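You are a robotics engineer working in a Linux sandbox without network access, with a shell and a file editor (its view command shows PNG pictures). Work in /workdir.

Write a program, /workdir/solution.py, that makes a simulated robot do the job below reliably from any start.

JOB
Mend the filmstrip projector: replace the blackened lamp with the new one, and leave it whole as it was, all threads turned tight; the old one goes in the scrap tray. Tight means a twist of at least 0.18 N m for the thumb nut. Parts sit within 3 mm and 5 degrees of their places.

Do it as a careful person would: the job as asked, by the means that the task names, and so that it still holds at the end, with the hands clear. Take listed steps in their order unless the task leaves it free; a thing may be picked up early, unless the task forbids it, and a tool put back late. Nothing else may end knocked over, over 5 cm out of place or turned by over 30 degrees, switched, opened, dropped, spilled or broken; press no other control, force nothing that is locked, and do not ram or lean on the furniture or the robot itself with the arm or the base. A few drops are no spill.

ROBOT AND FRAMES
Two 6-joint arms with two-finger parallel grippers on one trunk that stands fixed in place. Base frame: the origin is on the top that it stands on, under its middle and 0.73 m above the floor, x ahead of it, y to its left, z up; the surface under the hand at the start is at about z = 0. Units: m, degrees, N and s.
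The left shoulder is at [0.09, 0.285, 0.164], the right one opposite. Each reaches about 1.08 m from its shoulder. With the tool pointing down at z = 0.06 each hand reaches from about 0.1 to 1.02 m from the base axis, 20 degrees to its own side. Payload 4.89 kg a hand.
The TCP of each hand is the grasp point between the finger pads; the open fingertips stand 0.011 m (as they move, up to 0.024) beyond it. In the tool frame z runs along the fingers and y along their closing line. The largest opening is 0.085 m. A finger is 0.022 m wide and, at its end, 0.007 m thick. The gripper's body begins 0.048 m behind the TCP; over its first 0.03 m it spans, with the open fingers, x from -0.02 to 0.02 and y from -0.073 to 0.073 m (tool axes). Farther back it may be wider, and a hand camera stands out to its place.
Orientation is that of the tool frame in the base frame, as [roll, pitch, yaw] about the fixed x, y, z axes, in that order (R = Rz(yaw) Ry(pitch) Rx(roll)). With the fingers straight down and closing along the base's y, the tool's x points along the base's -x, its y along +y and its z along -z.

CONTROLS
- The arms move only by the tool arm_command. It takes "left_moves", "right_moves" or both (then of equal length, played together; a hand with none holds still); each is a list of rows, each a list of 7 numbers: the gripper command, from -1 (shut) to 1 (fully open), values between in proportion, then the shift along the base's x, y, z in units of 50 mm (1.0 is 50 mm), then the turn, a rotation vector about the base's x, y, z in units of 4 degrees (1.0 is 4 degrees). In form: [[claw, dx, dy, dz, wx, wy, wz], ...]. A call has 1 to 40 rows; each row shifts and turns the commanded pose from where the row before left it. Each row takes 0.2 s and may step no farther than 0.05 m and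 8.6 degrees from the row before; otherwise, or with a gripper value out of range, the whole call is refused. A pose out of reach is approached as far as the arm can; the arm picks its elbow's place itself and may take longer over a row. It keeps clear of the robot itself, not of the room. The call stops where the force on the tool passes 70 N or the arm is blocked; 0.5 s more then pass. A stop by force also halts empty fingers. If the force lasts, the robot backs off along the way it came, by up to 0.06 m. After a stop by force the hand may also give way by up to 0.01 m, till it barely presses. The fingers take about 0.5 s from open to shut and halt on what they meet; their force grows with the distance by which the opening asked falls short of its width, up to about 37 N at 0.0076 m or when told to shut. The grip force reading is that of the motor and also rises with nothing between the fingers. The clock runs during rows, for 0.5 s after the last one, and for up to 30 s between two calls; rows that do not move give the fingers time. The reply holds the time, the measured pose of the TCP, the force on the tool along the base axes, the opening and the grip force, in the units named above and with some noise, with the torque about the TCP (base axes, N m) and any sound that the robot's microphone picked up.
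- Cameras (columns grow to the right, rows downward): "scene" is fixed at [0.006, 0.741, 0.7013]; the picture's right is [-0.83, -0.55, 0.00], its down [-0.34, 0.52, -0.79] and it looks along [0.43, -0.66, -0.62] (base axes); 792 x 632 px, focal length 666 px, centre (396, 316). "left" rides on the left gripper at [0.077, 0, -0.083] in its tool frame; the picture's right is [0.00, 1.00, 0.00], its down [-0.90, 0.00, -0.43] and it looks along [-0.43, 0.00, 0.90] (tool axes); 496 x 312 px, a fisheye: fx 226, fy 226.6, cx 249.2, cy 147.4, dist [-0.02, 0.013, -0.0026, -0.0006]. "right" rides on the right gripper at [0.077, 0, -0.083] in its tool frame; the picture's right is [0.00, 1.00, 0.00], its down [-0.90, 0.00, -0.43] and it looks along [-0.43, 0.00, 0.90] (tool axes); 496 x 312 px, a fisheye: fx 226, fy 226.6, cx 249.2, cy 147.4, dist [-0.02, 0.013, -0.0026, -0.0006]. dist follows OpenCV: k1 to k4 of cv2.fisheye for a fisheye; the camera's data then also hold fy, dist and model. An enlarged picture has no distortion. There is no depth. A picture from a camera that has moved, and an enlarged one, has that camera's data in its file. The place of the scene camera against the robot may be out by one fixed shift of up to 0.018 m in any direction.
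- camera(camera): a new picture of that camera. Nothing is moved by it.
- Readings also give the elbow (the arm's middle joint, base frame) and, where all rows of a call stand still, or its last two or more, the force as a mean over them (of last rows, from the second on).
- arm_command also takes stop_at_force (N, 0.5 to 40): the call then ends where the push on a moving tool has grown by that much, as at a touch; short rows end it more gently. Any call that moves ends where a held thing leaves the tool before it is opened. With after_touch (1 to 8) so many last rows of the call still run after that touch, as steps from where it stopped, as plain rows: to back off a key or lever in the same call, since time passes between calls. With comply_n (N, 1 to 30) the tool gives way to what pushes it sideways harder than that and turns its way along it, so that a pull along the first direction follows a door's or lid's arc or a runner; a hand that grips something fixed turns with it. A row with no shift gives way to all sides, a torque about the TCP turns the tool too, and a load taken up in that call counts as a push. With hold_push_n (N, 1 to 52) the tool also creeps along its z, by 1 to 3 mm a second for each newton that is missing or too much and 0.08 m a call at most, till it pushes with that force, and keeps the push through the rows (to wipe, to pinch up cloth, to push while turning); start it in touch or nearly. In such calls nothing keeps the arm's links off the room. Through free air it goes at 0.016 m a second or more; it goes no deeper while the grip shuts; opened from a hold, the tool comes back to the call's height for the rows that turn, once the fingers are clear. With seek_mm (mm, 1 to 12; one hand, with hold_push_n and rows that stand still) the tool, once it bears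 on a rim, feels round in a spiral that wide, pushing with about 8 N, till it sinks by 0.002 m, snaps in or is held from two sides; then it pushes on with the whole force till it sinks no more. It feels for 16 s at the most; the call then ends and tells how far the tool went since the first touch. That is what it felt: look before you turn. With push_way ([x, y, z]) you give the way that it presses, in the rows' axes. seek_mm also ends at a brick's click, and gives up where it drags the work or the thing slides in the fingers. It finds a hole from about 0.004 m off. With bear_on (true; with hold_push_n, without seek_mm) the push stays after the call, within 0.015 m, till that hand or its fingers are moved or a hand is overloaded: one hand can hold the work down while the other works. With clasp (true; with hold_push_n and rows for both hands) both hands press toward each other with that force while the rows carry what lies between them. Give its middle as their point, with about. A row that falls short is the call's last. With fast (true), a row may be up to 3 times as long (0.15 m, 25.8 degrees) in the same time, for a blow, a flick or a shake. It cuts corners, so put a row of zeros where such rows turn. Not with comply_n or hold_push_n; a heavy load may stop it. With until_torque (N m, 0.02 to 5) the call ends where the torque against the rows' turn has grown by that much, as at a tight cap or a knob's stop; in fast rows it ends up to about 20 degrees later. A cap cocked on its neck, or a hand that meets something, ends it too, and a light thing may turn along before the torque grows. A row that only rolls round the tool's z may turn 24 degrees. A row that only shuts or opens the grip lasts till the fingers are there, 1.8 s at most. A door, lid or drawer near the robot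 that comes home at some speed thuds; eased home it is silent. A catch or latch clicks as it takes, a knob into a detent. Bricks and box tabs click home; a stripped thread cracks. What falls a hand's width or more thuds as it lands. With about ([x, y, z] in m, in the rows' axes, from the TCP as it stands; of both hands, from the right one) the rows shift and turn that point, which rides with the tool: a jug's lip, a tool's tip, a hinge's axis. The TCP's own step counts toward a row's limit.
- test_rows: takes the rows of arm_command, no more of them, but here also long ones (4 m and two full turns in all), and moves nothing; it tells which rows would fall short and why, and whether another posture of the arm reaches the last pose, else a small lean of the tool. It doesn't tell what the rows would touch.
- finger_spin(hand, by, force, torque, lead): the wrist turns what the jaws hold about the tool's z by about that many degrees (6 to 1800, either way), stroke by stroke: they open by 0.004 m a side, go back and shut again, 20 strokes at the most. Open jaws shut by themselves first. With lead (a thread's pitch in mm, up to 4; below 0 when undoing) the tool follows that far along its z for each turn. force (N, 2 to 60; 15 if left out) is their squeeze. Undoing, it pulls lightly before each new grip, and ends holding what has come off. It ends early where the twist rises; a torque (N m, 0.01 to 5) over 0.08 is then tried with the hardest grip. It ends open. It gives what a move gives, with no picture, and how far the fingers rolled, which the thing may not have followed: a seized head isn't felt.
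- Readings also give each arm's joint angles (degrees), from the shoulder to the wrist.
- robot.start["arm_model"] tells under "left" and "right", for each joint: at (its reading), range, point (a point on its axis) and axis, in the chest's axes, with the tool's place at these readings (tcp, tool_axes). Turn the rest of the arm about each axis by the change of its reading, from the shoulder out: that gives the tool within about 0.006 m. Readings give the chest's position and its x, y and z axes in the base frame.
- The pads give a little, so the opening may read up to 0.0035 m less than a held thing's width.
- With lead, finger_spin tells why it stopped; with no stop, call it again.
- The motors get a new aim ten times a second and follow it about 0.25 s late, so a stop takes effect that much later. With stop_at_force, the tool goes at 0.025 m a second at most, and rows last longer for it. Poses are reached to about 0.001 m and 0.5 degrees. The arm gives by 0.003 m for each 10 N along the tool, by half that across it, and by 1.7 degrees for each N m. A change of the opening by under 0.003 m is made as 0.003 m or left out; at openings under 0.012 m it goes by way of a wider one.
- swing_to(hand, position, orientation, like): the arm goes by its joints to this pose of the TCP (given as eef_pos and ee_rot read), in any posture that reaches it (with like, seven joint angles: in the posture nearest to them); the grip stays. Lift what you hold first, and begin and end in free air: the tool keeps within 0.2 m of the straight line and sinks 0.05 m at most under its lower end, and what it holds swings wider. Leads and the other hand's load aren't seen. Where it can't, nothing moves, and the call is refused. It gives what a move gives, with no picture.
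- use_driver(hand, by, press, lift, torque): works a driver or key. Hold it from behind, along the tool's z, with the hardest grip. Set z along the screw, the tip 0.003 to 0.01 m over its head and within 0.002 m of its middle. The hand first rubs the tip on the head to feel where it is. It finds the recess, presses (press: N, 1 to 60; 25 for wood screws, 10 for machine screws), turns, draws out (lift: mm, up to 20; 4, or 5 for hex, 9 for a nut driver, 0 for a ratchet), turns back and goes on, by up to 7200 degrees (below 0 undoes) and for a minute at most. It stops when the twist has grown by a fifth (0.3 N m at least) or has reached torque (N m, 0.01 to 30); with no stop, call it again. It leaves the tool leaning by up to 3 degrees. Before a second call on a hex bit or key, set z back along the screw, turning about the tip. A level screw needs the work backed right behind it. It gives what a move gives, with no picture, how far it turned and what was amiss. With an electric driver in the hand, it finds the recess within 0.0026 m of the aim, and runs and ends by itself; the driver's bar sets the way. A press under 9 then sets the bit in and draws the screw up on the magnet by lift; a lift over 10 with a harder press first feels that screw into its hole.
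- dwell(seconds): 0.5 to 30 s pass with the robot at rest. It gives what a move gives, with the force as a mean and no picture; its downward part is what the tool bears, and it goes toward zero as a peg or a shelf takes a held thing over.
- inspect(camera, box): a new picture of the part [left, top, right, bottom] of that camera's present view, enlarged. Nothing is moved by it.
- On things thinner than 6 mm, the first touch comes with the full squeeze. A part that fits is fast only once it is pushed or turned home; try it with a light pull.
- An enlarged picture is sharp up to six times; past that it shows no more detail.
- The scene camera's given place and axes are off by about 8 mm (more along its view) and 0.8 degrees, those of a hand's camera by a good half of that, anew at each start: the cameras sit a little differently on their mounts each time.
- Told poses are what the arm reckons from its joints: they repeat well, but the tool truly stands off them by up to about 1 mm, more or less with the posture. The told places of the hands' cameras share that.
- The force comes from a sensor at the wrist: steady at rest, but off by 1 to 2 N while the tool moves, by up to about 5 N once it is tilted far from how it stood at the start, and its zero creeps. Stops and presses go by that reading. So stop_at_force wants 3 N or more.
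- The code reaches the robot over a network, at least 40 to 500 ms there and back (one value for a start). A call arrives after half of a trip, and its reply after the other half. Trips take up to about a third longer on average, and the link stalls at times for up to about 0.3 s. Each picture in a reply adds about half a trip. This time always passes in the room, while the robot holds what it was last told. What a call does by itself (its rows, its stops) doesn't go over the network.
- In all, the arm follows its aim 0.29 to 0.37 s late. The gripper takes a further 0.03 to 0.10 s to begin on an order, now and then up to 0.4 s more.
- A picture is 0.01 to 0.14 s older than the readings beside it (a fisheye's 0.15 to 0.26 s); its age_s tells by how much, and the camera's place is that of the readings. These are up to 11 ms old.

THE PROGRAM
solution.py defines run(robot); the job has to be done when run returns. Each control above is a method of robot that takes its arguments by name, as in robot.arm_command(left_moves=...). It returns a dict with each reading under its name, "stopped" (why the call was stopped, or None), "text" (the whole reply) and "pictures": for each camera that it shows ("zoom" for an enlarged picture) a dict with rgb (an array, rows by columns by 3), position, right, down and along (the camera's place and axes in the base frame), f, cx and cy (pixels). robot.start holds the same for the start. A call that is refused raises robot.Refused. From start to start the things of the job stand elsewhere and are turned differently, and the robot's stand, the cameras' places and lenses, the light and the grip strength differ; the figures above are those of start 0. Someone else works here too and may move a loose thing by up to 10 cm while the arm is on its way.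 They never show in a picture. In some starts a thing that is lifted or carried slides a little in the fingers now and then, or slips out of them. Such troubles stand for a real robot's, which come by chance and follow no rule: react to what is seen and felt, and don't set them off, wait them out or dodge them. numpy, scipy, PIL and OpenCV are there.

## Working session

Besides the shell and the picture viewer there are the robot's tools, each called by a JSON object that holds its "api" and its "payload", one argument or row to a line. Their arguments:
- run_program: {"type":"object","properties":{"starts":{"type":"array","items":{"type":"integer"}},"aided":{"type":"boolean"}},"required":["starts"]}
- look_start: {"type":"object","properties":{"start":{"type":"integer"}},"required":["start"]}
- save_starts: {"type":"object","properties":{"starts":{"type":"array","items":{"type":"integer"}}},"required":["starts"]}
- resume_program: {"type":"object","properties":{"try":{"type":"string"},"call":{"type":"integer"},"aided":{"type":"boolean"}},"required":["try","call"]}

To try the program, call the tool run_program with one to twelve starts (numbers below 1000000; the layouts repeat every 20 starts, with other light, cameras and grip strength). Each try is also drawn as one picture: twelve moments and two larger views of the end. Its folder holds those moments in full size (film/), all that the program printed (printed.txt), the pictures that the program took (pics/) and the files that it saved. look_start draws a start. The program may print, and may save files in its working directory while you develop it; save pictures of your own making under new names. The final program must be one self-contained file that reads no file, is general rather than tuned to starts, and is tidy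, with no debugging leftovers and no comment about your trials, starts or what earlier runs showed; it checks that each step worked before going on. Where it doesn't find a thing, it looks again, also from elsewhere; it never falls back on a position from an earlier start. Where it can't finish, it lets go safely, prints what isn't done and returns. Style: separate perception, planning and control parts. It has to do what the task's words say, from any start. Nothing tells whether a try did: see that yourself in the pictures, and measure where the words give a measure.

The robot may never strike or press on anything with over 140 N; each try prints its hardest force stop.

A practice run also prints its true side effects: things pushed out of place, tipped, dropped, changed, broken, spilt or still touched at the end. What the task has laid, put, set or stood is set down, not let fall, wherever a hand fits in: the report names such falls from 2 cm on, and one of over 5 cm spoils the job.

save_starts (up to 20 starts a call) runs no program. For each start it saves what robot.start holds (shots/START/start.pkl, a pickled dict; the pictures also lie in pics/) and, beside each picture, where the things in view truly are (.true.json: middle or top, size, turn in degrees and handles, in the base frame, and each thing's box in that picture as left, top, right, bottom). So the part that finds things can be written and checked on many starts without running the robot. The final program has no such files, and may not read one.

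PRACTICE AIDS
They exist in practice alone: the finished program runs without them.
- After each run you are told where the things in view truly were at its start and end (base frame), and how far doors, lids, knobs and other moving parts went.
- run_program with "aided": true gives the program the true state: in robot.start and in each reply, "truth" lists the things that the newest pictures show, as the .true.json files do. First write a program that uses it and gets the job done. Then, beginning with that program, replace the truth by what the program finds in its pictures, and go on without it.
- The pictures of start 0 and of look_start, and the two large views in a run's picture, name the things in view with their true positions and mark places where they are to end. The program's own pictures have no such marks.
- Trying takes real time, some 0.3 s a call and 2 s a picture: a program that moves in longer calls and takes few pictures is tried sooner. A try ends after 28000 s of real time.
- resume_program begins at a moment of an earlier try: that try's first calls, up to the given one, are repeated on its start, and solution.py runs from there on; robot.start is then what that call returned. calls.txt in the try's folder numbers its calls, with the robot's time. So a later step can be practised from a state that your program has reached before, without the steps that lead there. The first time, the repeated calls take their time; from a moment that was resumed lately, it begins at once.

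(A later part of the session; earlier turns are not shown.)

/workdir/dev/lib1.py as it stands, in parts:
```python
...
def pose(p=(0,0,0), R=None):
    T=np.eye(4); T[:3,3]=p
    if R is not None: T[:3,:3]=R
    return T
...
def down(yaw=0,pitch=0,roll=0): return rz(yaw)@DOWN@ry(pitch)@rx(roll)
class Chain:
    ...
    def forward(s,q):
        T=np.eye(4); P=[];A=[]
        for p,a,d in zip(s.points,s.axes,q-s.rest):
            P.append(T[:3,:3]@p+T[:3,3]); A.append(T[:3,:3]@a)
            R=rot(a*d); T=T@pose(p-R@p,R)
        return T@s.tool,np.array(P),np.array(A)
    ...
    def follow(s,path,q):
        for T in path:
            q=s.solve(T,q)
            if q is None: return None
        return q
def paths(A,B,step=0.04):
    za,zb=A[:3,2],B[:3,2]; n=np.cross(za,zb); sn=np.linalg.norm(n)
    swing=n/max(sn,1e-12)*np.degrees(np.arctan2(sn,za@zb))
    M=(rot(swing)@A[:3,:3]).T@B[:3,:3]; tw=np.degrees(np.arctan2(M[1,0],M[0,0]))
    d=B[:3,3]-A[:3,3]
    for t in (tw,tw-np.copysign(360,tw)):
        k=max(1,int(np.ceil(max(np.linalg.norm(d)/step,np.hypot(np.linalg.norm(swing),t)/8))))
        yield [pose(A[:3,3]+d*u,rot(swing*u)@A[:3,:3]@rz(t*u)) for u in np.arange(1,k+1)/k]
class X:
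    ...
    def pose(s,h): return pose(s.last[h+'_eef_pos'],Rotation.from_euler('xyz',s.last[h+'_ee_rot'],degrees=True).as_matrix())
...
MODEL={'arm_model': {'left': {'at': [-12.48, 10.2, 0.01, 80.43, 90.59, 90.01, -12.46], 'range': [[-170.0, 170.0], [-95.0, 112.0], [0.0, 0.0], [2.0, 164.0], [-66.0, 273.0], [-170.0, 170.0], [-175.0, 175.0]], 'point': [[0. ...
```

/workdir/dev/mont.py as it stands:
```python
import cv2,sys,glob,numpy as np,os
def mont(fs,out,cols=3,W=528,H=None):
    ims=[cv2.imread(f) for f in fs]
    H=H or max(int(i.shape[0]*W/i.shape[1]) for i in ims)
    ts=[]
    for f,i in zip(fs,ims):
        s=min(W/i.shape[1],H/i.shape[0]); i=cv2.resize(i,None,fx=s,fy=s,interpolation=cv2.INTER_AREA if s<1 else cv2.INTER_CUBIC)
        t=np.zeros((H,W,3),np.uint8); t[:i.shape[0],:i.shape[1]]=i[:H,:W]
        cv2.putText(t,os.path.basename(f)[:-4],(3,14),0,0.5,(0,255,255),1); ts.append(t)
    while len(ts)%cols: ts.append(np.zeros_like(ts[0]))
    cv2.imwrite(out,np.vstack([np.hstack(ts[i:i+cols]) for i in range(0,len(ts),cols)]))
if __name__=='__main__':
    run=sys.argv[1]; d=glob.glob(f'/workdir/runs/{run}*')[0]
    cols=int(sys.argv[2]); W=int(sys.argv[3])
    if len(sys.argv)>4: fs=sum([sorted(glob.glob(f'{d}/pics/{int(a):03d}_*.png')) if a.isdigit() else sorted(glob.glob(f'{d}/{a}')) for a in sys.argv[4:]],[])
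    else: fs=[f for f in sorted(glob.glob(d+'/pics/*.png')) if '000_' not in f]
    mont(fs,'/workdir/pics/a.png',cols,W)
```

{"api": "run_program", "payload": {
  "starts": [0,1,2,3,4,5,6,7,8,9],
  "aided": true
}}

```text
start 0: the program crashed; ended at 32 s after 15 calls; force stops 0; side effects: none; picture: runs/009_start0/film.png
truly, at the start (base frame, m): filmstrip projector middle [0.33, 0.065, 0.075], turned -90.0 degrees; lamp hood middle [0.33, 0.12, 0.082], turned -90.0 degrees; new lamp middle [0.183, -0.203, 0.013], turned 166.0 degrees; thumb nut middle [0.288, 0.12, 0.141], turned -90.0 degrees; thumb nut middle [0.372, 0.12, 0.141], turned -90.0 degrees; scrap tray top [0.42, -0.152, 0.004], turned -117.0 degrees; projector leaflet middle [0.556, 0.167, 0.133], turned -94.0 degrees; scrap tray middle [0.42, -0.152, 0.011], turned -117.0 degrees; lamp holder middle [0.268, -0.16, 0.011], turned -83.0 degrees
truly, at the end (base frame, m): filmstrip projector middle [0.33, 0.065, 0.075], turned -90.0 degrees; lamp hood middle [0.33, 0.12, 0.082], turned -90.0 degrees; new lamp middle [0.183, -0.203, 0.013], turned 166.0 degrees; thumb nut middle [0.288, 0.12, 0.141], turned -90.0 degrees; thumb nut middle [0.372, 0.12, 0.141], turned -90.0 degrees; scrap tray top [0.42, -0.152, 0.004], turned -117.0 degrees; lamp holder middle [0.268, -0.16, 0.011], turned -83.0 degrees; yellow shirt middle [0.317, -0.379, 0.024], its own corners (two of the hem, then the upper outer ends) [[0.221, -0.366, 0.005], [0.403, -0.291, 0.003], [0.36, -0.354, 0.008], [0.323, -0.434, 0.003]], the middle of its top edge [0.293, -0.313, 0.001], 20% lying open; scrap tray middle [0.42, -0.152, 0.011], turned -117.0 degrees
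1 arm_co 1.0 r [0.4555, -0.1333, 0.4203] [-180.0, 0.1, -180.0] F [-0.3, 0.0, -0.4] T [0.0, -0.06, -0.03] w 0.0853 0.1
2 arm_co 4.1 r [0.4502, -0.5503, 0.4201] [179.8, 0.1, -180.0] F [0.5, 0.2, -0.1] T [-0.03, 0.09, -0.01] w 0.0853 0.1
3 arm_co 5.7 l [0.6426, 0.4116, 0.42] [-180.0, 0.0, 180.0] F [0.5, 0.3, -0.1] T [-0.06, 0.1, -0.02] w 0.0853 0.2
4 arm_co 9.4 l [0.3691, -0.0003, 0.3606] [179.8, -19.9, 179.9] F [0.5, -0.2, -1.2] T [0.04, 0.15, -0.02] w 0.0853 0.1
7 arm_co 12.3 l [0.3307, 0.1197, 0.2199] [-179.8, -0.4, -179.9] F [-0.1, 0.2, -0.3] T [-0.07, 0.0, 0.0] w 0.0853 0.2
9 arm_co 16.6 l [0.3305, 0.1199, 0.2194] [-180.0, 0.0, 70.3] F [-0.7, 0.4, -0.1] T [-0.02, -0.07, -0.01] w 0.0853 0.1
11 arm_co 23.9 l [0.3307, 0.1199, 0.2195] [180.0, 0.5, -70.3] F [0.1, 0.1, -0.4] T [-0.01, 0.01, -0.03] w 0.0853 0.1
13 arm_co 28.2 l [0.3306, 0.1201, 0.3001] [179.9, -15.3, -180.0] F [0.3, 0.3, -1.2] T [-0.05, 0.11, 0.01] w 0.0853 0.2
15 arm_co 31.5 l [0.1933, -0.1787, 0.2266] [179.9, -15.1, 180.0] F [1.2, 0.3, -1.7] T [-0.04, 0.22, 0.0] w 0.0853 0.0 left hand out of reach, approached as far as the arm can: row 10 (row 10: the arm would meet the other arm; short by 0.027 m and 0.0 degrees)
Traceback (most recent call last):
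  File "solution.py", line 130, in run
    x.move(h,[L[0],L[1],0.22],down(0,15),hold=1)
    ~~~~~~^^^^^^^^^^^^^^^^^^^^^^^^^^^^^^^^^^^^^^
  File "solution.py", line 84, in move
    if 'out of reach' in r['text']: raise RuntimeError('short')
                                    ^^^^^^^^^^^^^^^^^^^^^^^^^^^
RuntimeError: short

start 1: the program ran to its end; ended at 34 s after 21 calls; force stops 0; side effects: none; picture: runs/009_start1/film.png
truly, at the start (base frame, m): filmstrip projector middle [0.33, 0.065, 0.075], turned -90.0 degrees; lamp hood middle [0.33, 0.12, 0.082], turned -90.0 degrees; new lamp middle [0.325, -0.218, 0.023], turned 70.0 degrees; thumb nut middle [0.288, 0.12, 0.141], turned -90.0 degrees; thumb nut middle [0.372, 0.12, 0.141], turned -90.0 degrees; scrap tray top [0.458, -0.215, 0.004], turned -72.0 degrees; projector leaflet middle [0.567, 0.131, 0.133], turned -86.0 degrees; scrap tray middle [0.458, -0.215, 0.011], turned -72.0 degrees
truly, at the end (base frame, m): filmstrip projector middle [0.33, 0.065, 0.075], turned -90.0 degrees; lamp hood middle [0.33, 0.12, 0.082], turned -90.0 degrees; new lamp middle [0.325, -0.218, 0.023], turned 70.0 degrees; thumb nut middle [0.288, 0.12, 0.141], turned -90.0 degrees; thumb nut middle [0.372, 0.12, 0.141], turned -90.0 degrees; scrap tray top [0.458, -0.215, 0.004], turned -72.0 degrees; lamp holder middle [0.304, -0.192, 0.011], turned -110.0 degrees; scrap tray middle [0.458, -0.215, 0.011], turned -72.0 degrees; yellow shirt middle [0.317, -0.379, 0.024], its own corners (two of the hem, then the upper outer ends) [[0.221, -0.366, 0.005], [0.403, -0.291, 0.003], [0.36, -0.355, 0.008], [0.323, -0.434, 0.003]], the middle of its top edge [0.293, -0.313, 0.001], 20%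 lying open; projector leaflet middle [0.567, 0.131, 0.133], turned -86.0 degrees
1 arm_co 0.9 r [0.5295, -0.1828, 0.4192] [179.9, 0.1, -179.9] F [-0.3, -0.3, -0.8] T [0.03, -0.04, -0.01] w 0.0853 0.1 head pan, tilt: [-2.2, 55.9]
2 arm_co 3.7 r [0.4494, -0.5497, 0.4205] [179.8, 0.1, -179.9] F [-0.3, 0.6, 0.0] T [-0.07, -0.03, 0.01] w 0.0853 0.0 head pan, tilt: [-2.2, 55.9]
3 arm_co 5.1 l [0.6044, 0.4009, 0.4199] [-180.0, 0.0, 180.0] F [0.3, 0.1, -0.3] T [-0.02, 0.04, -0.02] w 0.0853 0.1 head pan, tilt: [-2.2, 55.9]
4 arm_co 8.2 l [0.3705, 0.0001, 0.3596] [179.8, -20.0, 179.8] F [0.2, 1.6, 0.5] T [-0.17, 0.0, 0.08] w 0.0853 0.0 head pan, tilt: [-2.2, 55.9]
7 arm_co 10.5 l [0.3303, 0.1203, 0.2203] [-179.6, -0.1, -179.9] F [0.2, -0.2, -0.1] T [0.04, 0.03, 0.0] w 0.0853 0.1 head pan, tilt: [-2.2, 55.9]
9 arm_co 14.4 l [0.3303, 0.1201, 0.2199] [180.0, 0.1, 70.0] F [0.4, 0.0, 0.4] T [0.0, 0.03, 0.01] w 0.0853 0.1 head pan, tilt: [-2.2, 55.9]
11 arm_co 21.1 l [0.3304, 0.1201, 0.2198] [179.8, 0.2, -69.8] F [0.1, -0.2, -0.1] T [0.02, 0.01, 0.0] w 0.0853 0.0 head pan, tilt: [-2.2, 55.9]
13 arm_co 25.0 l [0.3301, 0.1202, 0.3001] [-179.9, -15.3, 179.8] F [0.1, 0.2, 0.1] T [-0.02, 0.01, 0.0] w 0.0853 0.2 head pan, tilt: [-2.2, 55.9]
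15 arm_co 27.9 l [0.3245, -0.2189, 0.2201] [-180.0, -14.9, -179.8] F [0.7, 1.3, 0.8] T [-0.15, 0.08, 0.06] w 0.0853 0.1 head pan, tilt: [-2.2, 55.9]
17 arm_co 29.6 l [0.3253, -0.2178, 0.1202] [179.9, -0.3, -179.9] F [0.1, 0.3, -0.1] T [-0.05, 0.0, -0.01] w 0.0853 0.1 head pan, tilt: [-2.2, 55.9]
18 arm_co 30.8 l [0.3252, -0.2178, 0.1202] [-180.0, 0.2, -179.9] F [0.6, -0.2, -0.1] T [0.02, 0.08, 0.0] w 0.0853 0.1 head pan, tilt: [-2.2, 55.9]
20 arm_co 34.3 l [0.3249, -0.2174, 0.1192] [180.0, 0.1, 89.8] F [0.3, -0.2, 0.6] T [0.03, 0.03, 0.0] w 0.0853 0.1 head pan, tilt: [-2.2, 55.9]

start 2: the program ran to its end; ended at 34 s after 21 calls; force stops 0; side effects: none; picture: runs/009_start2/film.png
truly, at the start (base frame, m): filmstrip projector middle [0.33, 0.065, 0.075], turned -90.0 degrees; lamp hood middle [0.33, 0.12, 0.082], turned -90.0 degrees; new lamp middle [0.292, -0.143, 0.023], turned 153.0 degrees; thumb nut middle [0.288, 0.12, 0.141], turned -90.0 degrees; thumb nut middle [0.372, 0.12, 0.141], turned -90.0 degrees; scrap tray top [0.44, -0.173, 0.004], turned -61.0 degrees; projector leaflet middle [0.576, 0.149, 0.133], turned -98.0 degrees; scrap tray middle [0.44, -0.173, 0.011], turned -61.0 degrees; lamp holder middle [0.294, -0.185, 0.011], turned -113.0 degrees
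truly, at the end (base frame, m): filmstrip projector middle [0.33, 0.065, 0.075], turned -90.0 degrees; lamp hood middle [0.33, 0.12, 0.082], turned -90.0 degrees; new lamp middle [0.292, -0.143, 0.023], turned 153.0 degrees; thumb nut middle [0.288, 0.12, 0.141], turned -90.0 degrees; thumb nut middle [0.372, 0.12, 0.141], turned -90.0 degrees; scrap tray top [0.44, -0.173, 0.004], turned -61.0 degrees; lamp holder middle [0.294, -0.185, 0.011], turned -113.0 degrees; scrap tray middle [0.44, -0.173, 0.011], turned -61.0 degrees; yellow shirt middle [0.317, -0.379, 0.024], its own corners (two of the hem, then the upper outer ends) [[0.221, -0.366, 0.005], [0.403, -0.291, 0.003], [0.36, -0.354, 0.008], [0.323, -0.434, 0.003]], the middle of its top edge [0.293, -0.313, 0.001], 20% lying open; projector leaflet middle [0.576, 0.149, 0.133], turned -98.0 degrees
1 arm_co 1.3 r [0.5514, -0.1, 0.4201] [180.0, 0.0, -180.0] F [0.0, 0.2, 0.0] T [-0.03, 0.0, -0.01] w 0.0851 0.0
2 arm_co 4.5 r [0.45, -0.5502, 0.4198] [179.7, 0.0, 180.0] F [-0.9, 0.1, 0.8] T [-0.03, -0.11, 0.0] w 0.0851 0.0
3 arm_co 5.4 l [0.4934, 0.2663, 0.4201] [180.0, 0.1, 180.0] F [0.0, -0.4, -0.1] T [0.06, 0.0, 0.0] w 0.0851 0.3
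4 arm_co 7.8 l [0.3698, -0.0003, 0.3602] [179.7, -19.8, 179.9] F [-0.1, -0.3, -0.3] T [0.03, 0.05, 0.01] w 0.0851 0.0
7 arm_co 10.1 l [0.3303, 0.1204, 0.2203] [-179.6, -0.3, -179.8] F [-0.1, -0.2, -0.1] T [0.03, -0.02, 0.01] w 0.0851 0.1
9 arm_co 14.0 l [0.3303, 0.1202, 0.2199] [-179.8, 0.1, 69.8] F [0.2, -0.2, 0.1] T [0.04, 0.01, -0.01] w 0.0851 0.0
11 arm_co 20.8 l [0.3305, 0.1203, 0.2198] [179.7, -0.1, -70.0] F [0.0, -0.3, 0.0] T [0.04, 0.02, 0.01] w 0.0851 0.1
13 arm_co 24.7 l [0.3307, 0.1199, 0.3004] [-179.9, -14.7, 179.8] F [-0.3, -0.3, 0.1] T [0.03, -0.01, -0.02] w 0.0851 0.1
15 arm_co 27.2 l [0.2919, -0.1424, 0.2194] [179.7, -15.2, -179.7] F [-0.3, 0.4, -0.1] T [-0.06, -0.01, 0.03] w 0.0851 0.1
17 arm_co 28.9 l [0.2916, -0.1434, 0.12] [-179.6, -0.1, 180.0] F [0.1, 0.3, 0.2] T [-0.04, 0.02, 0.01] w 0.0851 0.1
18 arm_co 30.1 l [0.2925, -0.1429, 0.12] [179.7, 0.1, -180.0] F [-0.3, -0.5, 0.5] T [0.07, -0.02, 0.01] w 0.0851 0.1
20 arm_co 33.6 l [0.2923, -0.1429, 0.1197] [179.9, -0.1, 89.8] F [-0.2, -0.7, 0.0] T [0.1, -0.03, 0.0] w 0.0851 0.0

start 3: the program ran to its end; ended at 41 s after 21 calls; force stops 0; side effects: none; picture: runs/009_start3/film.png
truly, at the start (base frame, m): filmstrip projector middle [0.33, 0.065, 0.075], turned -90.0 degrees; lamp hood middle [0.33, 0.12, 0.082], turned -90.0 degrees; new lamp middle [0.25, -0.127, 0.013], turned -33.0 degrees; thumb nut middle [0.288, 0.12, 0.141], turned -90.0 degrees; thumb nut middle [0.372, 0.12, 0.141], turned -90.0 degrees; scrap tray top [0.435, -0.162, 0.004], turned -91.0 degrees; projector leaflet middle [0.568, 0.138, 0.133], turned -82.0 degrees; scrap tray middle [0.435, -0.162, 0.011], turned -91.0 degrees; lamp holder middle [0.296, -0.216, 0.011], turned -87.0 degrees
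truly, at the end (base frame, m): filmstrip projector middle [0.33, 0.065, 0.075], turned -90.0 degrees; lamp hood middle [0.33, 0.12, 0.082], turned -90.0 degrees; new lamp middle [0.25, -0.127, 0.013], turned -33.0 degrees; thumb nut middle [0.288, 0.12, 0.141], turned -90.0 degrees; thumb nut middle [0.372, 0.12, 0.141], turned -90.0 degrees; scrap tray top [0.435, -0.162, 0.004], turned -91.0 degrees; lamp holder middle [0.296, -0.216, 0.011], turned -87.0 degrees; scrap tray middle [0.435, -0.162, 0.011], turned -91.0 degrees; yellow shirt middle [0.317, -0.379, 0.024], its own corners (two of the hem, then the upper outer ends) [[0.221, -0.366, 0.005], [0.403, -0.291, 0.003], [0.36, -0.354, 0.008], [0.323, -0.434, 0.003]], the middle of its top edge [0.293, -0.313, 0.001], 20% lying open; projector leaflet middle [0.568, 0.138, 0.133], turned -82.0 degrees
1 arm_co 1.4 r [0.5521, -0.098, 0.42] [-180.0, 0.0, -180.0] F [0.5, -0.5, -0.6] T [0.06, 0.06, 0.03] w 0.0853 0.1
2 arm_co 4.8 r [0.4501, -0.5504, 0.4197] [179.8, 0.1, -180.0] F [0.8, 0.6, 0.1] T [-0.08, 0.11, 0.02] w 0.0853 0.1
3 arm_co 6.3 l [0.4891, 0.2745, 0.4202] [-180.0, 0.0, 180.0] F [-0.1, 0.3, -1.1] T [-0.06, -0.03, -0.01] w 0.0853 0.0
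4 arm_co 9.1 l [0.3693, 0.0002, 0.3599] [-179.9, -20.0, 179.7] F [0.3, -0.1, -2.0] T [0.0, 0.12, -0.01] w 0.0853 0.1
7 arm_co 12.3 l [0.3309, 0.1205, 0.2202] [-179.9, -0.1, -179.8] F [0.7, -0.2, -0.6] T [0.06, 0.1, 0.03] w 0.0853 0.2
9 arm_co 16.9 l [0.3294, 0.1203, 0.2198] [-179.9, 0.1, 70.2] F [0.1, -0.3, 0.0] T [0.03, 0.01, 0.0] w 0.0853 0.0
11 arm_co 24.3 l [0.3295, 0.1203, 0.2198] [179.8, 0.2, -70.2] F [0.6, 0.2, -0.3] T [-0.03, 0.08, -0.01] w 0.0853 0.1
13 arm_co 28.8 l [0.3291, 0.1205, 0.3004] [-179.9, -15.3, -179.6] F [1.0, 0.1, -1.8] T [-0.04, 0.16, -0.02] w 0.0853 0.1
15 arm_co 32.0 l [0.2495, -0.1279, 0.2193] [179.8, -14.9, 179.7] F [1.2, -0.2, -0.9] T [0.02, 0.18, -0.03] w 0.0853 0.1
17 arm_co 34.3 l [0.2508, -0.1262, 0.1205] [-179.9, -0.2, -179.8] F [-0.2, 0.1, -0.3] T [-0.03, -0.04, 0.02] w 0.0853 0.1
18 arm_co 35.7 l [0.2497, -0.128, 0.1196] [179.7, 0.0, 179.7] F [0.4, 0.4, -0.3] T [-0.08, 0.03, 0.01] w 0.0853 0.0
20 arm_co 39.8 l [0.2501, -0.1266, 0.1191] [-179.8, -0.1, 90.1] F [-0.4, 0.3, 0.1] T [-0.06, -0.03, -0.01] w 0.0853 0.1

start 4: the program crashed; ended at 32 s after 20 calls; force stops 0; side effects: none; picture: runs/009_start4/film.png
truly, at the start (base frame, m): filmstrip projector middle [0.33, 0.065, 0.075], turned -90.0 degrees; lamp hood middle [0.33, 0.12, 0.082], turned -90.0 degrees; new lamp middle [0.236, -0.184, 0.015], turned -132.0 degrees; thumb nut middle [0.288, 0.12, 0.141], turned -90.0 degrees; thumb nut middle [0.372, 0.12, 0.141], turned -90.0 degrees; scrap tray top [0.418, -0.198, 0.004], turned -89.0 degrees; projector leaflet middle [0.598, 0.039, 0.133], turned -91.0 degrees; scrap tray middle [0.418, -0.198, 0.011], turned -89.0 degrees; lamp holder middle [0.302, -0.198, 0.011], turned -69.0 degrees
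truly, at the end (base frame, m): filmstrip projector middle [0.33, 0.065, 0.075], turned -90.0 degrees; lamp hood middle [0.33, 0.12, 0.082], turned -90.0 degrees; new lamp middle [0.236, -0.184, 0.015], turned -132.0 degrees; thumb nut middle [0.288, 0.12, 0.141], turned -90.0 degrees; thumb nut middle [0.372, 0.12, 0.141], turned -90.0 degrees; scrap tray top [0.418, -0.198, 0.004], turned -89.0 degrees; lamp holder middle [0.302, -0.198, 0.011], turned -69.0 degrees; scrap tray middle [0.418, -0.198, 0.011], turned -89.0 degrees; yellow shirt middle [0.317, -0.379, 0.024], its own corners (two of the hem, then the upper outer ends) [[0.221, -0.366, 0.005], [0.403, -0.291, 0.003], [0.36, -0.354, 0.008], [0.323, -0.434, 0.003]], the middle of its top edge [0.293, -0.313, 0.001], 20% lying open; projector leaflet middle [0.598, 0.039, 0.133], turned -91.0 degrees
1 arm_co 1.4 r [0.5469, -0.1263, 0.4196] [179.9, 0.2, -180.0] F [-0.4, -0.7, 0.9] T [0.1, -0.06, -0.02] w 0.0853 0.1
2 arm_co 4.3 r [0.4496, -0.5501, 0.4195] [179.9, 0.2, -180.0] F [-0.4, -1.3, 0.6] T [0.17, -0.06, 0.0] w 0.0853 0.2
3 arm_co 5.3 l [0.4806, 0.2899, 0.42] [-180.0, 0.0, -180.0] F [-0.2, 0.2, -0.3] T [-0.04, -0.02, -0.01] w 0.0853 0.0
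4 arm_co 7.7 l [0.3692, -0.0001, 0.3597] [179.8, -20.0, 179.9] F [-0.3, -0.1, -0.2] T [0.0, 0.01, 0.02] w 0.0853 0.1
7 arm_co 9.9 l [0.3308, 0.1197, 0.2201] [-179.9, -0.1, -179.8] F [0.1, -0.3, -0.1] T [0.04, 0.02, 0.01] w 0.0853 0.0
9 arm_co 13.9 l [0.33, 0.1198, 0.2206] [-179.8, 0.0, 70.1] F [-0.3, -0.2, -0.2] T [0.02, -0.04, 0.0] w 0.0853 0.1
11 arm_co 20.6 l [0.3301, 0.1199, 0.2204] [180.0, 0.0, -70.2] F [-0.1, -0.2, -0.3] T [0.03, -0.01, 0.02] w 0.0853 0.1
13 arm_co 24.5 l [0.3296, 0.1202, 0.3] [-180.0, -14.9, 179.9] F [0.2, -0.4, -0.2] T [0.04, 0.03, 0.01] w 0.0853 0.1
15 arm_co 27.5 l [0.2356, -0.1849, 0.2198] [179.9, -14.9, -180.0] F [0.1, 0.0, -0.2] T [-0.03, 0.03, 0.02] w 0.0853 0.0
17 arm_co 29.2 l [0.2365, -0.1832, 0.1206] [-179.9, -0.2, 180.0] F [0.0, 0.3, 0.1] T [-0.05, 0.01, 0.02] w 0.0853 0.0
18 arm_co 30.4 l [0.2356, -0.184, 0.1193] [-179.9, -0.2, 180.0] F [-0.4, 0.0, 0.4] T [0.0, -0.04, 0.02] w 0.0853 0.1
20 arm_co 32.1 l [0.2354, -0.184, 0.1203] [179.8, 0.0, 159.3] F [0.2, -0.4, 0.2] T [0.03, 0.02, 0.02] w 0.0853 0.0 left hand out of reach, approached as far as the arm can: row 4 (row 4: the arm would meet the other arm; short by 0.0 m and 8.0 degrees)
Traceback (most recent call last):
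  File "solution.py", line 133, in run
    x.move(h,[L[0],L[1],0.12],down(yaw,0),hold=1,fine=yaw==0)
    ~~~~~~^^^^^^^^^^^^^^^^^^^^^^^^^^^^^^^^^^^^^^^^^^^^^^^^^^^
  File "solution.py", line 84, in move
    if 'out of reach' in r['text']: raise RuntimeError('short')
                                    ^^^^^^^^^^^^^^^^^^^^^^^^^^^
RuntimeError: short

start 5: the program ran to its end; ended at 33 s after 21 calls; force stops 0; side effects: none; picture: runs/009_start5/film.png
truly, at the start (base frame, m): filmstrip projector middle [0.33, 0.065, 0.075], turned -90.0 degrees; lamp hood middle [0.33, 0.12, 0.082], turned -90.0 degrees; new lamp middle [0.252, -0.188, 0.023], turned 113.0 degrees; thumb nut middle [0.288, 0.12, 0.141], turned -90.0 degrees; thumb nut middle [0.372, 0.12, 0.141], turned -90.0 degrees; scrap tray top [0.392, -0.207, 0.004], turned -101.0 degrees; projector leaflet middle [0.559, 0.129, 0.133], turned -97.0 degrees; scrap tray middle [0.392, -0.207, 0.011], turned -101.0 degrees; lamp holder middle [0.27, -0.161, 0.011], turned -93.0 degrees
truly, at the end (base frame, m): filmstrip projector middle [0.33, 0.065, 0.075], turned -90.0 degrees; lamp hood middle [0.33, 0.12, 0.082], turned -90.0 degrees; new lamp middle [0.252, -0.188, 0.023], turned 113.0 degrees; thumb nut middle [0.288, 0.12, 0.141], turned -90.0 degrees; thumb nut middle [0.372, 0.12, 0.141], turned -90.0 degrees; scrap tray top [0.392, -0.207, 0.004], turned -101.0 degrees; lamp holder middle [0.27, -0.161, 0.011], turned -93.0 degrees; scrap tray middle [0.392, -0.207, 0.011], turned -101.0 degrees; yellow shirt middle [0.317, -0.379, 0.024], its own corners (two of the hem, then the upper outer ends) [[0.221, -0.366, 0.005], [0.403, -0.291, 0.003], [0.36, -0.354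, 0.008], [0.323, -0.434, 0.003]], the middle of its top edge [0.293, -0.313, 0.001], 20% lying open; projector leaflet middle [0.559, 0.129, 0.133], turned -97.0 degrees
1 arm_co 1.2 r [0.5456, -0.131, 0.4198] [180.0, 0.0, -180.0] F [0.5, 0.2, 0.2] T [-0.02, 0.07, -0.01] w 0.085 0.3
2 arm_co 4.1 r [0.4496, -0.5496, 0.4196] [179.8, 0.1, 180.0] F [0.3, 0.6, 0.3] T [-0.08, 0.06, 0.0] w 0.085 0.1
3 arm_co 5.1 l [0.4944, 0.2645, 0.4198] [-180.0, 0.0, 179.9] F [0.7, 0.0, 0.0] T [0.03, 0.07, -0.02] w 0.085 0.0
4 arm_co 7.4 l [0.3694, -0.0005, 0.3598] [179.9, -20.0, -179.9] F [0.6, 0.8, 0.2] T [-0.09, 0.03, 0.02] w 0.085 0.0
7 arm_co 9.6 l [0.3303, 0.1205, 0.2198] [-179.7, 0.1, -179.8] F [0.1, -0.6, 0.4] T [0.08, -0.02, 0.01] w 0.085 0.1
9 arm_co 13.5 l [0.3304, 0.1203, 0.2201] [179.8, 0.0, 69.6] F [0.7, 0.2, -0.1] T [0.0, 0.08, -0.02] w 0.085 0.1
11 arm_co 20.2 l [0.3306, 0.1204, 0.22] [180.0, -0.1, -69.8] F [0.3, -0.2, -0.1] T [0.05, 0.03, -0.02] w 0.085 0.1
13 arm_co 24.1 l [0.3303, 0.12, 0.2995] [-180.0, -15.0, 180.0] F [0.3, 0.2, -0.6] T [0.03, 0.01, 0.02] w 0.085 0.2
15 arm_co 26.9 l [0.252, -0.1879, 0.2205] [179.9, -15.0, -179.9] F [0.5, 0.4, -0.2] T [-0.02, 0.04, -0.02] w 0.085 0.1
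17 arm_co 28.6 l [0.2517, -0.1876, 0.1201] [-179.7, -0.1, 179.9] F [0.9, 0.2, -0.2] T [-0.03, 0.11, -0.01] w 0.085 0.0
18 arm_co 29.8 l [0.2517, -0.1877, 0.1199] [179.7, 0.3, 179.9] F [1.0, -0.2, 0.3] T [0.04, 0.14, -0.01] w 0.085 0.1
20 arm_co 33.2 l [0.2521, -0.1877, 0.1197] [180.0, 0.0, 90.0] F [0.3, 0.2, 0.4] T [-0.01, 0.05, 0.0] w 0.085 0.0

start 6: the program crashed; ended at 27 s after 15 calls; force stops 0; side effects: none; picture: runs/009_start6/film.png
truly, at the start (base frame, m): filmstrip projector middle [0.33, 0.065, 0.075], turned -90.0 degrees; lamp hood middle [0.33, 0.12, 0.082], turned -90.0 degrees; new lamp middle [0.225, -0.22, 0.015], turned -124.0 degrees; thumb nut middle [0.288, 0.12, 0.141], turned -90.0 degrees; thumb nut middle [0.372, 0.12, 0.141], turned -90.0 degrees; scrap tray top [0.439, -0.163, 0.004], turned -77.0 degrees; projector leaflet middle [0.561, 0.155, 0.133], turned -85.0 degrees; scrap tray middle [0.439, -0.163, 0.011], turned -77.0 degrees; lamp holder middle [0.286, -0.206, 0.011], turned -101.0 degrees
truly, at the end (base frame, m): filmstrip projector middle [0.33, 0.065, 0.075], turned -90.0 degrees; lamp hood middle [0.33, 0.12, 0.082], turned -90.0 degrees; new lamp middle [0.225, -0.22, 0.015], turned -124.0 degrees; thumb nut middle [0.288, 0.12, 0.141], turned -90.0 degrees; thumb nut middle [0.372, 0.12, 0.141], turned -90.0 degrees; scrap tray top [0.439, -0.163, 0.004], turned -77.0 degrees; lamp holder middle [0.286, -0.206, 0.011], turned -101.0 degrees; yellow shirt middle [0.317, -0.379, 0.024], its own corners (two of the hem, then the upper outer ends) [[0.221, -0.366, 0.005], [0.403, -0.291, 0.003], [0.36, -0.354, 0.008], [0.323, -0.434, 0.003]], the middle of its top edge [0.293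, -0.313, 0.001], 20% lying open; scrap tray middle [0.439, -0.163, 0.011], turned -77.0 degrees
1 arm_co 1.3 r [0.5537, -0.0873, 0.4201] [180.0, 0.1, 179.9] F [0.2, 0.0, -0.1] T [0.02, 0.04, 0.01] w 0.0851 0.0
2 arm_co 4.4 r [0.4502, -0.5501, 0.4201] [179.8, 0.1, 179.9] F [0.3, 0.0, 0.2] T [0.02, 0.02, 0.02] w 0.0851 0.0
3 arm_co 5.5 l [0.4936, 0.2668, 0.42] [-180.0, 0.0, 180.0] F [0.0, 0.4, -0.5] T [-0.05, -0.01, -0.01] w 0.0851 0.0
4 arm_co 7.7 l [0.3695, 0.0001, 0.36] [179.8, -20.1, 179.8] F [0.1, 0.7, 2.6] T [-0.08, -0.09, 0.01] w 0.0851 0.0
7 arm_co 9.8 l [0.3303, 0.12, 0.2202] [-179.8, 0.0, -179.7] F [0.4, -0.2, 0.2] T [0.05, 0.04, 0.02] w 0.0851 0.1
9 arm_co 13.6 l [0.3305, 0.1198, 0.2198] [-179.7, 0.1, 69.7] F [0.0, -0.4, 0.2] T [0.07, -0.02, 0.02] w 0.0851 0.1
11 arm_co 20.2 l [0.3306, 0.12, 0.2201] [179.8, -0.1, -69.7] F [-0.2, -0.2, 0.0] T [0.03, -0.03, 0.0] w 0.0851 0.1
13 arm_co 24.0 l [0.3309, 0.1207, 0.2998] [-179.9, -14.9, -179.8] F [-0.1, -0.1, 1.2] T [0.04, -0.05, -0.01] w 0.0851 0.0
15 arm_co 26.7 l [0.2248, -0.2182, 0.2204] [179.9, -14.9, 179.8] F [0.2, 0.4, 2.1] T [-0.05, -0.03, 0.0] w 0.0851 0.1 left hand out of reach, approached as far as the arm can: row 10 (row 10: the arm would meet the other arm; short by 0.003 m and 0.0 degrees)
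Traceback (most recent call last):
  File "solution.py", line 130, in run
    x.move(h,[L[0],L[1],0.22],down(0,15),hold=1)
    ~~~~~~^^^^^^^^^^^^^^^^^^^^^^^^^^^^^^^^^^^^^^
  File "solution.py", line 84, in move
    if 'out of reach' in r['text']: raise RuntimeError('short')
                                    ^^^^^^^^^^^^^^^^^^^^^^^^^^^
RuntimeError: short

start 7: the program ran to its end; ended at 36 s after 21 calls; force stops 0; side effects: none; picture: runs/009_start7/film.png
truly, at the start (base frame, m): filmstrip projector middle [0.33, 0.065, 0.075], turned -90.0 degrees; lamp hood middle [0.33, 0.12, 0.082], turned -90.0 degrees; new lamp middle [0.369, -0.212, 0.012], turned 145.0 degrees; thumb nut middle [0.288, 0.12, 0.141], turned -90.0 degrees; thumb nut middle [0.372, 0.12, 0.141], turned -90.0 degrees; scrap tray top [0.438, -0.202, 0.004], turned -115.0 degrees; projector leaflet middle [0.555, 0.16, 0.133], turned -91.0 degrees; scrap tray middle [0.438, -0.202, 0.011], turned -115.0 degrees
truly, at the end (base frame, m): filmstrip projector middle [0.33, 0.065, 0.075], turned -90.0 degrees; lamp hood middle [0.33, 0.12, 0.082], turned -90.0 degrees; new lamp middle [0.369, -0.212, 0.012], turned 145.0 degrees; thumb nut middle [0.288, 0.12, 0.141], turned -90.0 degrees; thumb nut middle [0.372, 0.12, 0.141], turned -90.0 degrees; scrap tray top [0.438, -0.202, 0.004], turned -115.0 degrees; scrap tray middle [0.438, -0.202, 0.011], turned -115.0 degrees; lamp holder middle [0.277, -0.194, 0.011], turned -110.0 degrees; yellow shirt middle [0.317, -0.379, 0.024], its own corners (two of the hem, then the upper outer ends) [[0.221, -0.366, 0.005], [0.403, -0.291, 0.003], [0.36, -0.355, 0.008], [0.323, -0.434, 0.003]], the middle of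 its top edge [0.293, -0.313, 0.001], 20% lying open; projector leaflet middle [0.555, 0.16, 0.133], turned -91.0 degrees
1 arm_co 0.9 r [0.5318, -0.178, 0.4201] [180.0, -0.1, -180.0] F [-0.9, -0.1, 0.4] T [0.0, -0.13, 0.02] w 0.0853 0.1
2 arm_co 3.8 r [0.4493, -0.5509, 0.4199] [179.7, 0.0, -180.0] F [-0.5, 0.4, 0.0] T [-0.07, -0.07, 0.04] w 0.0853 0.0
3 arm_co 4.8 l [0.5307, 0.3533, 0.4199] [180.0, 0.0, -179.9] F [-0.5, -0.6, 0.3] T [0.07, -0.05, -0.01] w 0.0853 0.1
4 arm_co 7.8 l [0.3696, -0.0001, 0.3596] [180.0, -19.8, 179.8] F [-0.2, -0.1, -0.1] T [0.03, 0.0, -0.01] w 0.0853 0.0
7 arm_co 10.4 l [0.3301, 0.1195, 0.2199] [-179.9, -0.2, -179.9] F [0.0, -0.5, 0.4] T [0.06, -0.02, -0.01] w 0.0853 0.0
9 arm_co 14.5 l [0.3302, 0.1199, 0.2201] [179.8, -0.3, 70.0] F [-0.4, 0.1, -0.2] T [-0.01, -0.06, -0.01] w 0.0853 0.1
11 arm_co 21.5 l [0.3305, 0.1199, 0.2196] [-179.7, 0.4, -69.8] F [-0.3, -0.4, 0.3] T [0.05, -0.04, 0.0] w 0.0853 0.1
13 arm_co 25.7 l [0.3306, 0.1201, 0.2995] [179.9, -15.1, 179.8] F [-0.4, -0.9, -0.6] T [0.12, -0.02, -0.04] w 0.0853 0.0
15 arm_co 28.8 l [0.3686, -0.2122, 0.2206] [179.9, -14.8, -179.8] F [-0.1, -0.7, 0.1] T [0.1, -0.02, -0.06] w 0.0853 0.0
17 arm_co 30.8 l [0.3689, -0.2115, 0.1205] [-179.8, -0.3, -179.7] F [-0.6, -0.1, 0.8] T [0.01, -0.09, -0.01] w 0.0853 0.1
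18 arm_co 32.0 l [0.3695, -0.2124, 0.1196] [179.9, 0.2, 179.8] F [-0.3, -0.2, 1.0] T [0.04, -0.04, 0.0] w 0.0853 0.1
20 arm_co 35.8 l [0.3693, -0.2124, 0.1197] [179.9, -0.2, 89.9] F [-0.4, -0.6, 0.2] T [0.07, -0.07, -0.02] w 0.0853 0.1

start 8: the program ran to its end; ended at 33 s after 21 calls; force stops 0; side effects: none; picture: runs/009_start8/film.png
truly, at the start (base frame, m): filmstrip projector middle [0.33, 0.065, 0.075], turned -90.0 degrees; lamp hood middle [0.33, 0.12, 0.082], turned -90.0 degrees; new lamp middle [0.317, -0.152, 0.022], turned -144.0 degrees; thumb nut middle [0.288, 0.12, 0.141], turned -90.0 degrees; thumb nut middle [0.372, 0.12, 0.141], turned -90.0 degrees; scrap tray top [0.431, -0.226, 0.004], turned -90.0 degrees; projector leaflet middle [0.563, 0.108, 0.133], turned -91.0 degrees; scrap tray middle [0.431, -0.226, 0.011], turned -90.0 degrees
truly, at the end (base frame, m): filmstrip projector middle [0.33, 0.065, 0.075], turned -90.0 degrees; lamp hood middle [0.33, 0.12, 0.082], turned -90.0 degrees; new lamp middle [0.317, -0.152, 0.022], turned -144.0 degrees; thumb nut middle [0.288, 0.12, 0.141], turned -90.0 degrees; thumb nut middle [0.372, 0.12, 0.141], turned -90.0 degrees; scrap tray top [0.431, -0.226, 0.004], turned -90.0 degrees; lamp holder middle [0.281, -0.184, 0.011], turned -91.0 degrees; scrap tray middle [0.431, -0.226, 0.011], turned -90.0 degrees; yellow shirt middle [0.317, -0.379, 0.024], its own corners (two of the hem, then the upper outer ends) [[0.221, -0.366, 0.005], [0.403, -0.291, 0.003], [0.36, -0.354, 0.008], [0.323, -0.434, 0.003]], the middle of its top edge [0.293, -0.313, 0.001], 20% lying open; projector leaflet middle [0.563, 0.108, 0.133], turned -91.0 degrees
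1 arm_co 0.9 r [0.4685, -0.0769, 0.4203] [180.0, 0.0, 180.0] F [-0.6, 0.0, 0.0] T [0.0, -0.08, -0.01] w 0.0851 0.1
2 arm_co 4.0 r [0.4504, -0.5503, 0.42] [179.8, 0.0, -180.0] F [-0.5, 0.2, 0.0] T [-0.04, -0.05, 0.0] w 0.0851 0.0
3 arm_co 5.1 l [0.4993, 0.2552, 0.4202] [180.0, 0.0, 180.0] F [0.4, -0.7, -0.2] T [0.11, 0.07, -0.01] w 0.0851 0.1
4 arm_co 7.3 l [0.3696, -0.0008, 0.3602] [179.8, -20.0, 179.8] F [0.2, 0.3, 0.7] T [-0.04, 0.04, 0.01] w 0.0851 0.0
7 arm_co 9.4 l [0.3303, 0.121, 0.22] [-179.6, -0.1, -179.9] F [0.0, -0.2, 0.1] T [0.03, 0.0, 0.0] w 0.0851 0.0
9 arm_co 13.2 l [0.3306, 0.1198, 0.2202] [179.8, 0.0, 70.1] F [0.4, 0.0, 0.6] T [0.0, 0.06, 0.01] w 0.0851 0.1
11 arm_co 19.8 l [0.3308, 0.1198, 0.2202] [179.9, 0.2, -70.2] F [0.5, 0.1, 0.1] T [-0.01, 0.07, 0.0] w 0.0851 0.1
13 arm_co 23.6 l [0.3293, 0.12, 0.2995] [-179.6, -15.1, -179.9] F [-0.2, -0.6, -0.2] T [0.08, 0.0, -0.04] w 0.0851 0.0
15 arm_co 26.2 l [0.3166, -0.1523, 0.2202] [179.5, -15.1, -179.8] F [-0.3, 0.0, 1.0] T [0.02, -0.03, -0.01] w 0.0851 0.1
17 arm_co 27.8 l [0.3174, -0.1524, 0.1203] [-179.8, 0.0, 179.8] F [0.7, -0.4, 0.2] T [0.07, 0.1, 0.01] w 0.0851 0.1
18 arm_co 28.9 l [0.3167, -0.1516, 0.1203] [-179.8, 0.0, 179.7] F [0.3, -0.1, -0.1] T [0.03, 0.05, 0.01] w 0.0851 0.0
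20 arm_co 32.3 l [0.3169, -0.1516, 0.1199] [179.7, 0.1, 90.6] F [0.3, -0.3, -0.1] T [0.03, 0.05, 0.01] w 0.0851 0.0

start 9: the program ran to its end; ended at 35 s after 21 calls; force stops 0; side effects: none; picture: runs/009_start9/film.png
truly, at the start (base frame, m): filmstrip projector middle [0.33, 0.065, 0.075], turned -90.0 degrees; lamp hood middle [0.33, 0.12, 0.082], turned -90.0 degrees; new lamp middle [0.321, -0.161, 0.023], turned -37.0 degrees; thumb nut middle [0.288, 0.12, 0.141], turned -90.0 degrees; thumb nut middle [0.372, 0.12, 0.141], turned -90.0 degrees; scrap tray top [0.453, -0.178, 0.004], turned -69.0 degrees; scrap tray middle [0.453, -0.178, 0.011], turned -69.0 degrees; projector leaflet middle [0.556, 0.127, 0.133], turned -93.0 degrees; checked cloth middle [0.329, 0.577, 0.022], its own corners [[0.297, 0.488, 0.001], [0.413, 0.552, 0.001], [0.427, 0.58, 0.001], [0.192, 0.629, 0.001]], 28% lying open; lamp holder middle [0.292, -0.186, 0.011], turned -77.0 degrees
truly, at the end (base frame, m): filmstrip projector middle [0.33, 0.065, 0.075], turned -90.0 degrees; lamp hood middle [0.33, 0.12, 0.082], turned -90.0 degrees; new lamp middle [0.321, -0.161, 0.023], turned -37.0 degrees; thumb nut middle [0.288, 0.12, 0.141], turned -90.0 degrees; thumb nut middle [0.372, 0.12, 0.141], turned -90.0 degrees; scrap tray top [0.453, -0.178, 0.004], turned -69.0 degrees; lamp holder middle [0.292, -0.186, 0.011], turned -77.0 degrees; scrap tray middle [0.453, -0.178, 0.011], turned -69.0 degrees; yellow shirt middle [0.317, -0.379, 0.024], its own corners (two of the hem, then the upper outer ends) [[0.221, -0.366, 0.005], [0.403, -0.291, 0.003], [0.36, -0.354, 0.008], [0.323, -0.434, 0.003]], the middle of its top edge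 [0.293, -0.313, 0.001], 20% lying open; projector leaflet middle [0.556, 0.127, 0.133], turned -93.0 degrees
1 arm_co 1.1 r [0.5422, -0.1434, 0.42] [-180.0, 0.1, -180.0] F [-0.1, 0.1, -0.2] T [-0.01, 0.0, 0.0] w 0.0851 0.0
2 arm_co 4.2 r [0.4496, -0.5508, 0.4198] [179.9, 0.1, -180.0] F [0.3, 0.0, -0.3] T [0.0, 0.07, -0.01] w 0.0851 0.0
3 arm_co 5.4 l [0.4754, 0.3718, 0.4201] [179.9, 0.1, 180.0] F [-0.2, 0.2, -0.6] T [-0.03, -0.03, -0.02] w 0.0851 0.0
4 arm_co 8.3 l [0.3705, 0.0002, 0.3601] [179.8, -20.0, 179.8] F [-1.0, 0.4, -1.2] T [-0.03, -0.06, 0.02] w 0.0851 0.0
7 arm_co 10.7 l [0.3304, 0.1208, 0.2199] [-179.7, 0.0, -179.9] F [-0.4, 0.4, -0.2] T [-0.04, -0.06, 0.01] w 0.0851 0.1
9 arm_co 14.8 l [0.3306, 0.1194, 0.2202] [-179.9, 0.0, 70.1] F [-0.5, 0.3, -0.1] T [-0.03, -0.08, 0.01] w 0.0851 0.1
11 arm_co 21.6 l [0.3302, 0.1191, 0.22] [179.9, -0.2, -69.9] F [-0.2, 0.2, 0.3] T [-0.03, -0.03, -0.01] w 0.0851 0.1
13 arm_co 25.6 l [0.3302, 0.1208, 0.2999] [-180.0, -14.7, -180.0] F [-0.4, -0.4, -0.9] T [0.07, -0.02, -0.02] w 0.0851 0.1
15 arm_co 28.4 l [0.321, -0.1613, 0.2196] [179.9, -15.1, 180.0] F [-0.9, 0.0, -0.8] T [0.02, -0.08, 0.0] w 0.0851 0.1
17 arm_co 30.2 l [0.3215, -0.1612, 0.1202] [-180.0, -0.4, -179.9] F [-0.5, 0.2, 0.4] T [-0.02, -0.08, 0.01] w 0.0851 0.0
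18 arm_co 31.3 l [0.3212, -0.1612, 0.1203] [-179.9, 0.4, 179.6] F [-0.3, 0.5, 0.2] T [-0.06, -0.05, 0.0] w 0.0851 0.0
20 arm_co 34.9 l [0.3212, -0.1609, 0.1198] [180.0, 0.0, 90.1] F [0.0, 0.1, 0.4] T [-0.02, 0.0, 0.01] w 0.0851 0.0
```

```bash
cd /workdir
python3 - <<'EOF'
import sys,glob; sys.path.insert(0,'/workdir/dev')
from lib1 import *
from mont import mont
c=Chain(MODEL,'left')
q=c.rest; A=c.forward(q)[0]
B=pose([0.33,0.12,0.25],down(0)); q=c.follow(next(paths(A,B)),q); print(q); A=B
for yaw,pit in ((90,45),(90,60),(90,70),(90,80),(90,90),(75,80),(105,80),(-90,-45),(-90,-60)):
    R=down(yaw,pit)
    B=pose([0.33,0.12,0.085],R)
    for p in paths(A,B):
        q2=c.follow(p,q)
        if q2 is not None: print(yaw,pit,R[:,2],R[:,0],q2.round(0)); print(c.forward(q2)[1][2:].round(3).tolist()); break
    else: print(pit,'none')
fs=[]
for i in range(10): fs+=(sorted(glob.glob(f'runs/009_start{i}/0*_lamp.png'))+sorted(glob.glob(f'runs/009_start{i}/0*_overz.png'))*2)[:2]
mont(fs,'pics/a.png',5,320,320)
EOF
```

```text
[ 28.6327 -13.875  116.3535 102.4778  90.001   28.6355]
90 45 [-0.     -0.7071 -0.7071] [-0.     -0.7071  0.7071] [ -1.  -6. 153. 146.  45.  88.]
[[0.014, 0.412, 0.587], [0.228, 0.416, 0.258], [0.23, 0.289, 0.258], [0.33, 0.22, 0.185]]
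90 60 [-0.    -0.866 -0.5  ] [-0.    -0.5    0.866] [-10.  -1. 156. 139.  31.  71.]
[[0.051, 0.411, 0.589], [0.214, 0.439, 0.234], [0.235, 0.314, 0.234], [0.33, 0.243, 0.156]]
90 70 [-0.     -0.9397 -0.342 ] [-0.     -0.342   0.9397] [-14.   3. 156. 126.  24.  55.]
[[0.084, 0.419, 0.589], [0.218, 0.451, 0.222], [0.248, 0.328, 0.222], [0.33, 0.253, 0.134]]
90 80 [-0.     -0.9848 -0.1736] [-0.     -0.1736  0.9848] [-16.   9. 153. 104.  19.  31.]
[[0.126, 0.432, 0.584], [0.243, 0.466, 0.211], [0.278, 0.343, 0.211], [0.33, 0.26, 0.11]]
90 90 [-0. -1. -0.] [-0. -0.  1.] [-17.  20. 146.  75.  17.  -0.]
[[0.199, 0.455, 0.564], [0.293, 0.484, 0.185], [0.33, 0.362, 0.185], [0.33, 0.262, 0.085]]
75 80 [-0.2549 -0.9513 -0.1736] [-0.0449 -0.1677  0.9848] [-11.  15. 140.  87.  28.  19.]
[[0.168, 0.435, 0.575], [0.33, 0.467, 0.22], [0.356, 0.343, 0.22], [0.366, 0.255, 0.11]]
80 none
-90 -45 [ 0.     -0.7071 -0.7071] [-0.      0.7071 -0.7071] [ -1.  -6. 153. 146.  45. -92.]
[[0.014, 0.412, 0.587], [0.228, 0.416, 0.258], [0.23, 0.289, 0.258], [0.33, 0.22, 0.185]]
-90 -60 [ 0.    -0.866 -0.5  ] [-0.     0.5   -0.866] [ -10.   -1.  156.  139.   31. -109.]
[[0.051, 0.411, 0.589], [0.214, 0.439, 0.234], [0.235, 0.314, 0.234], [0.33, 0.243, 0.156]]
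```

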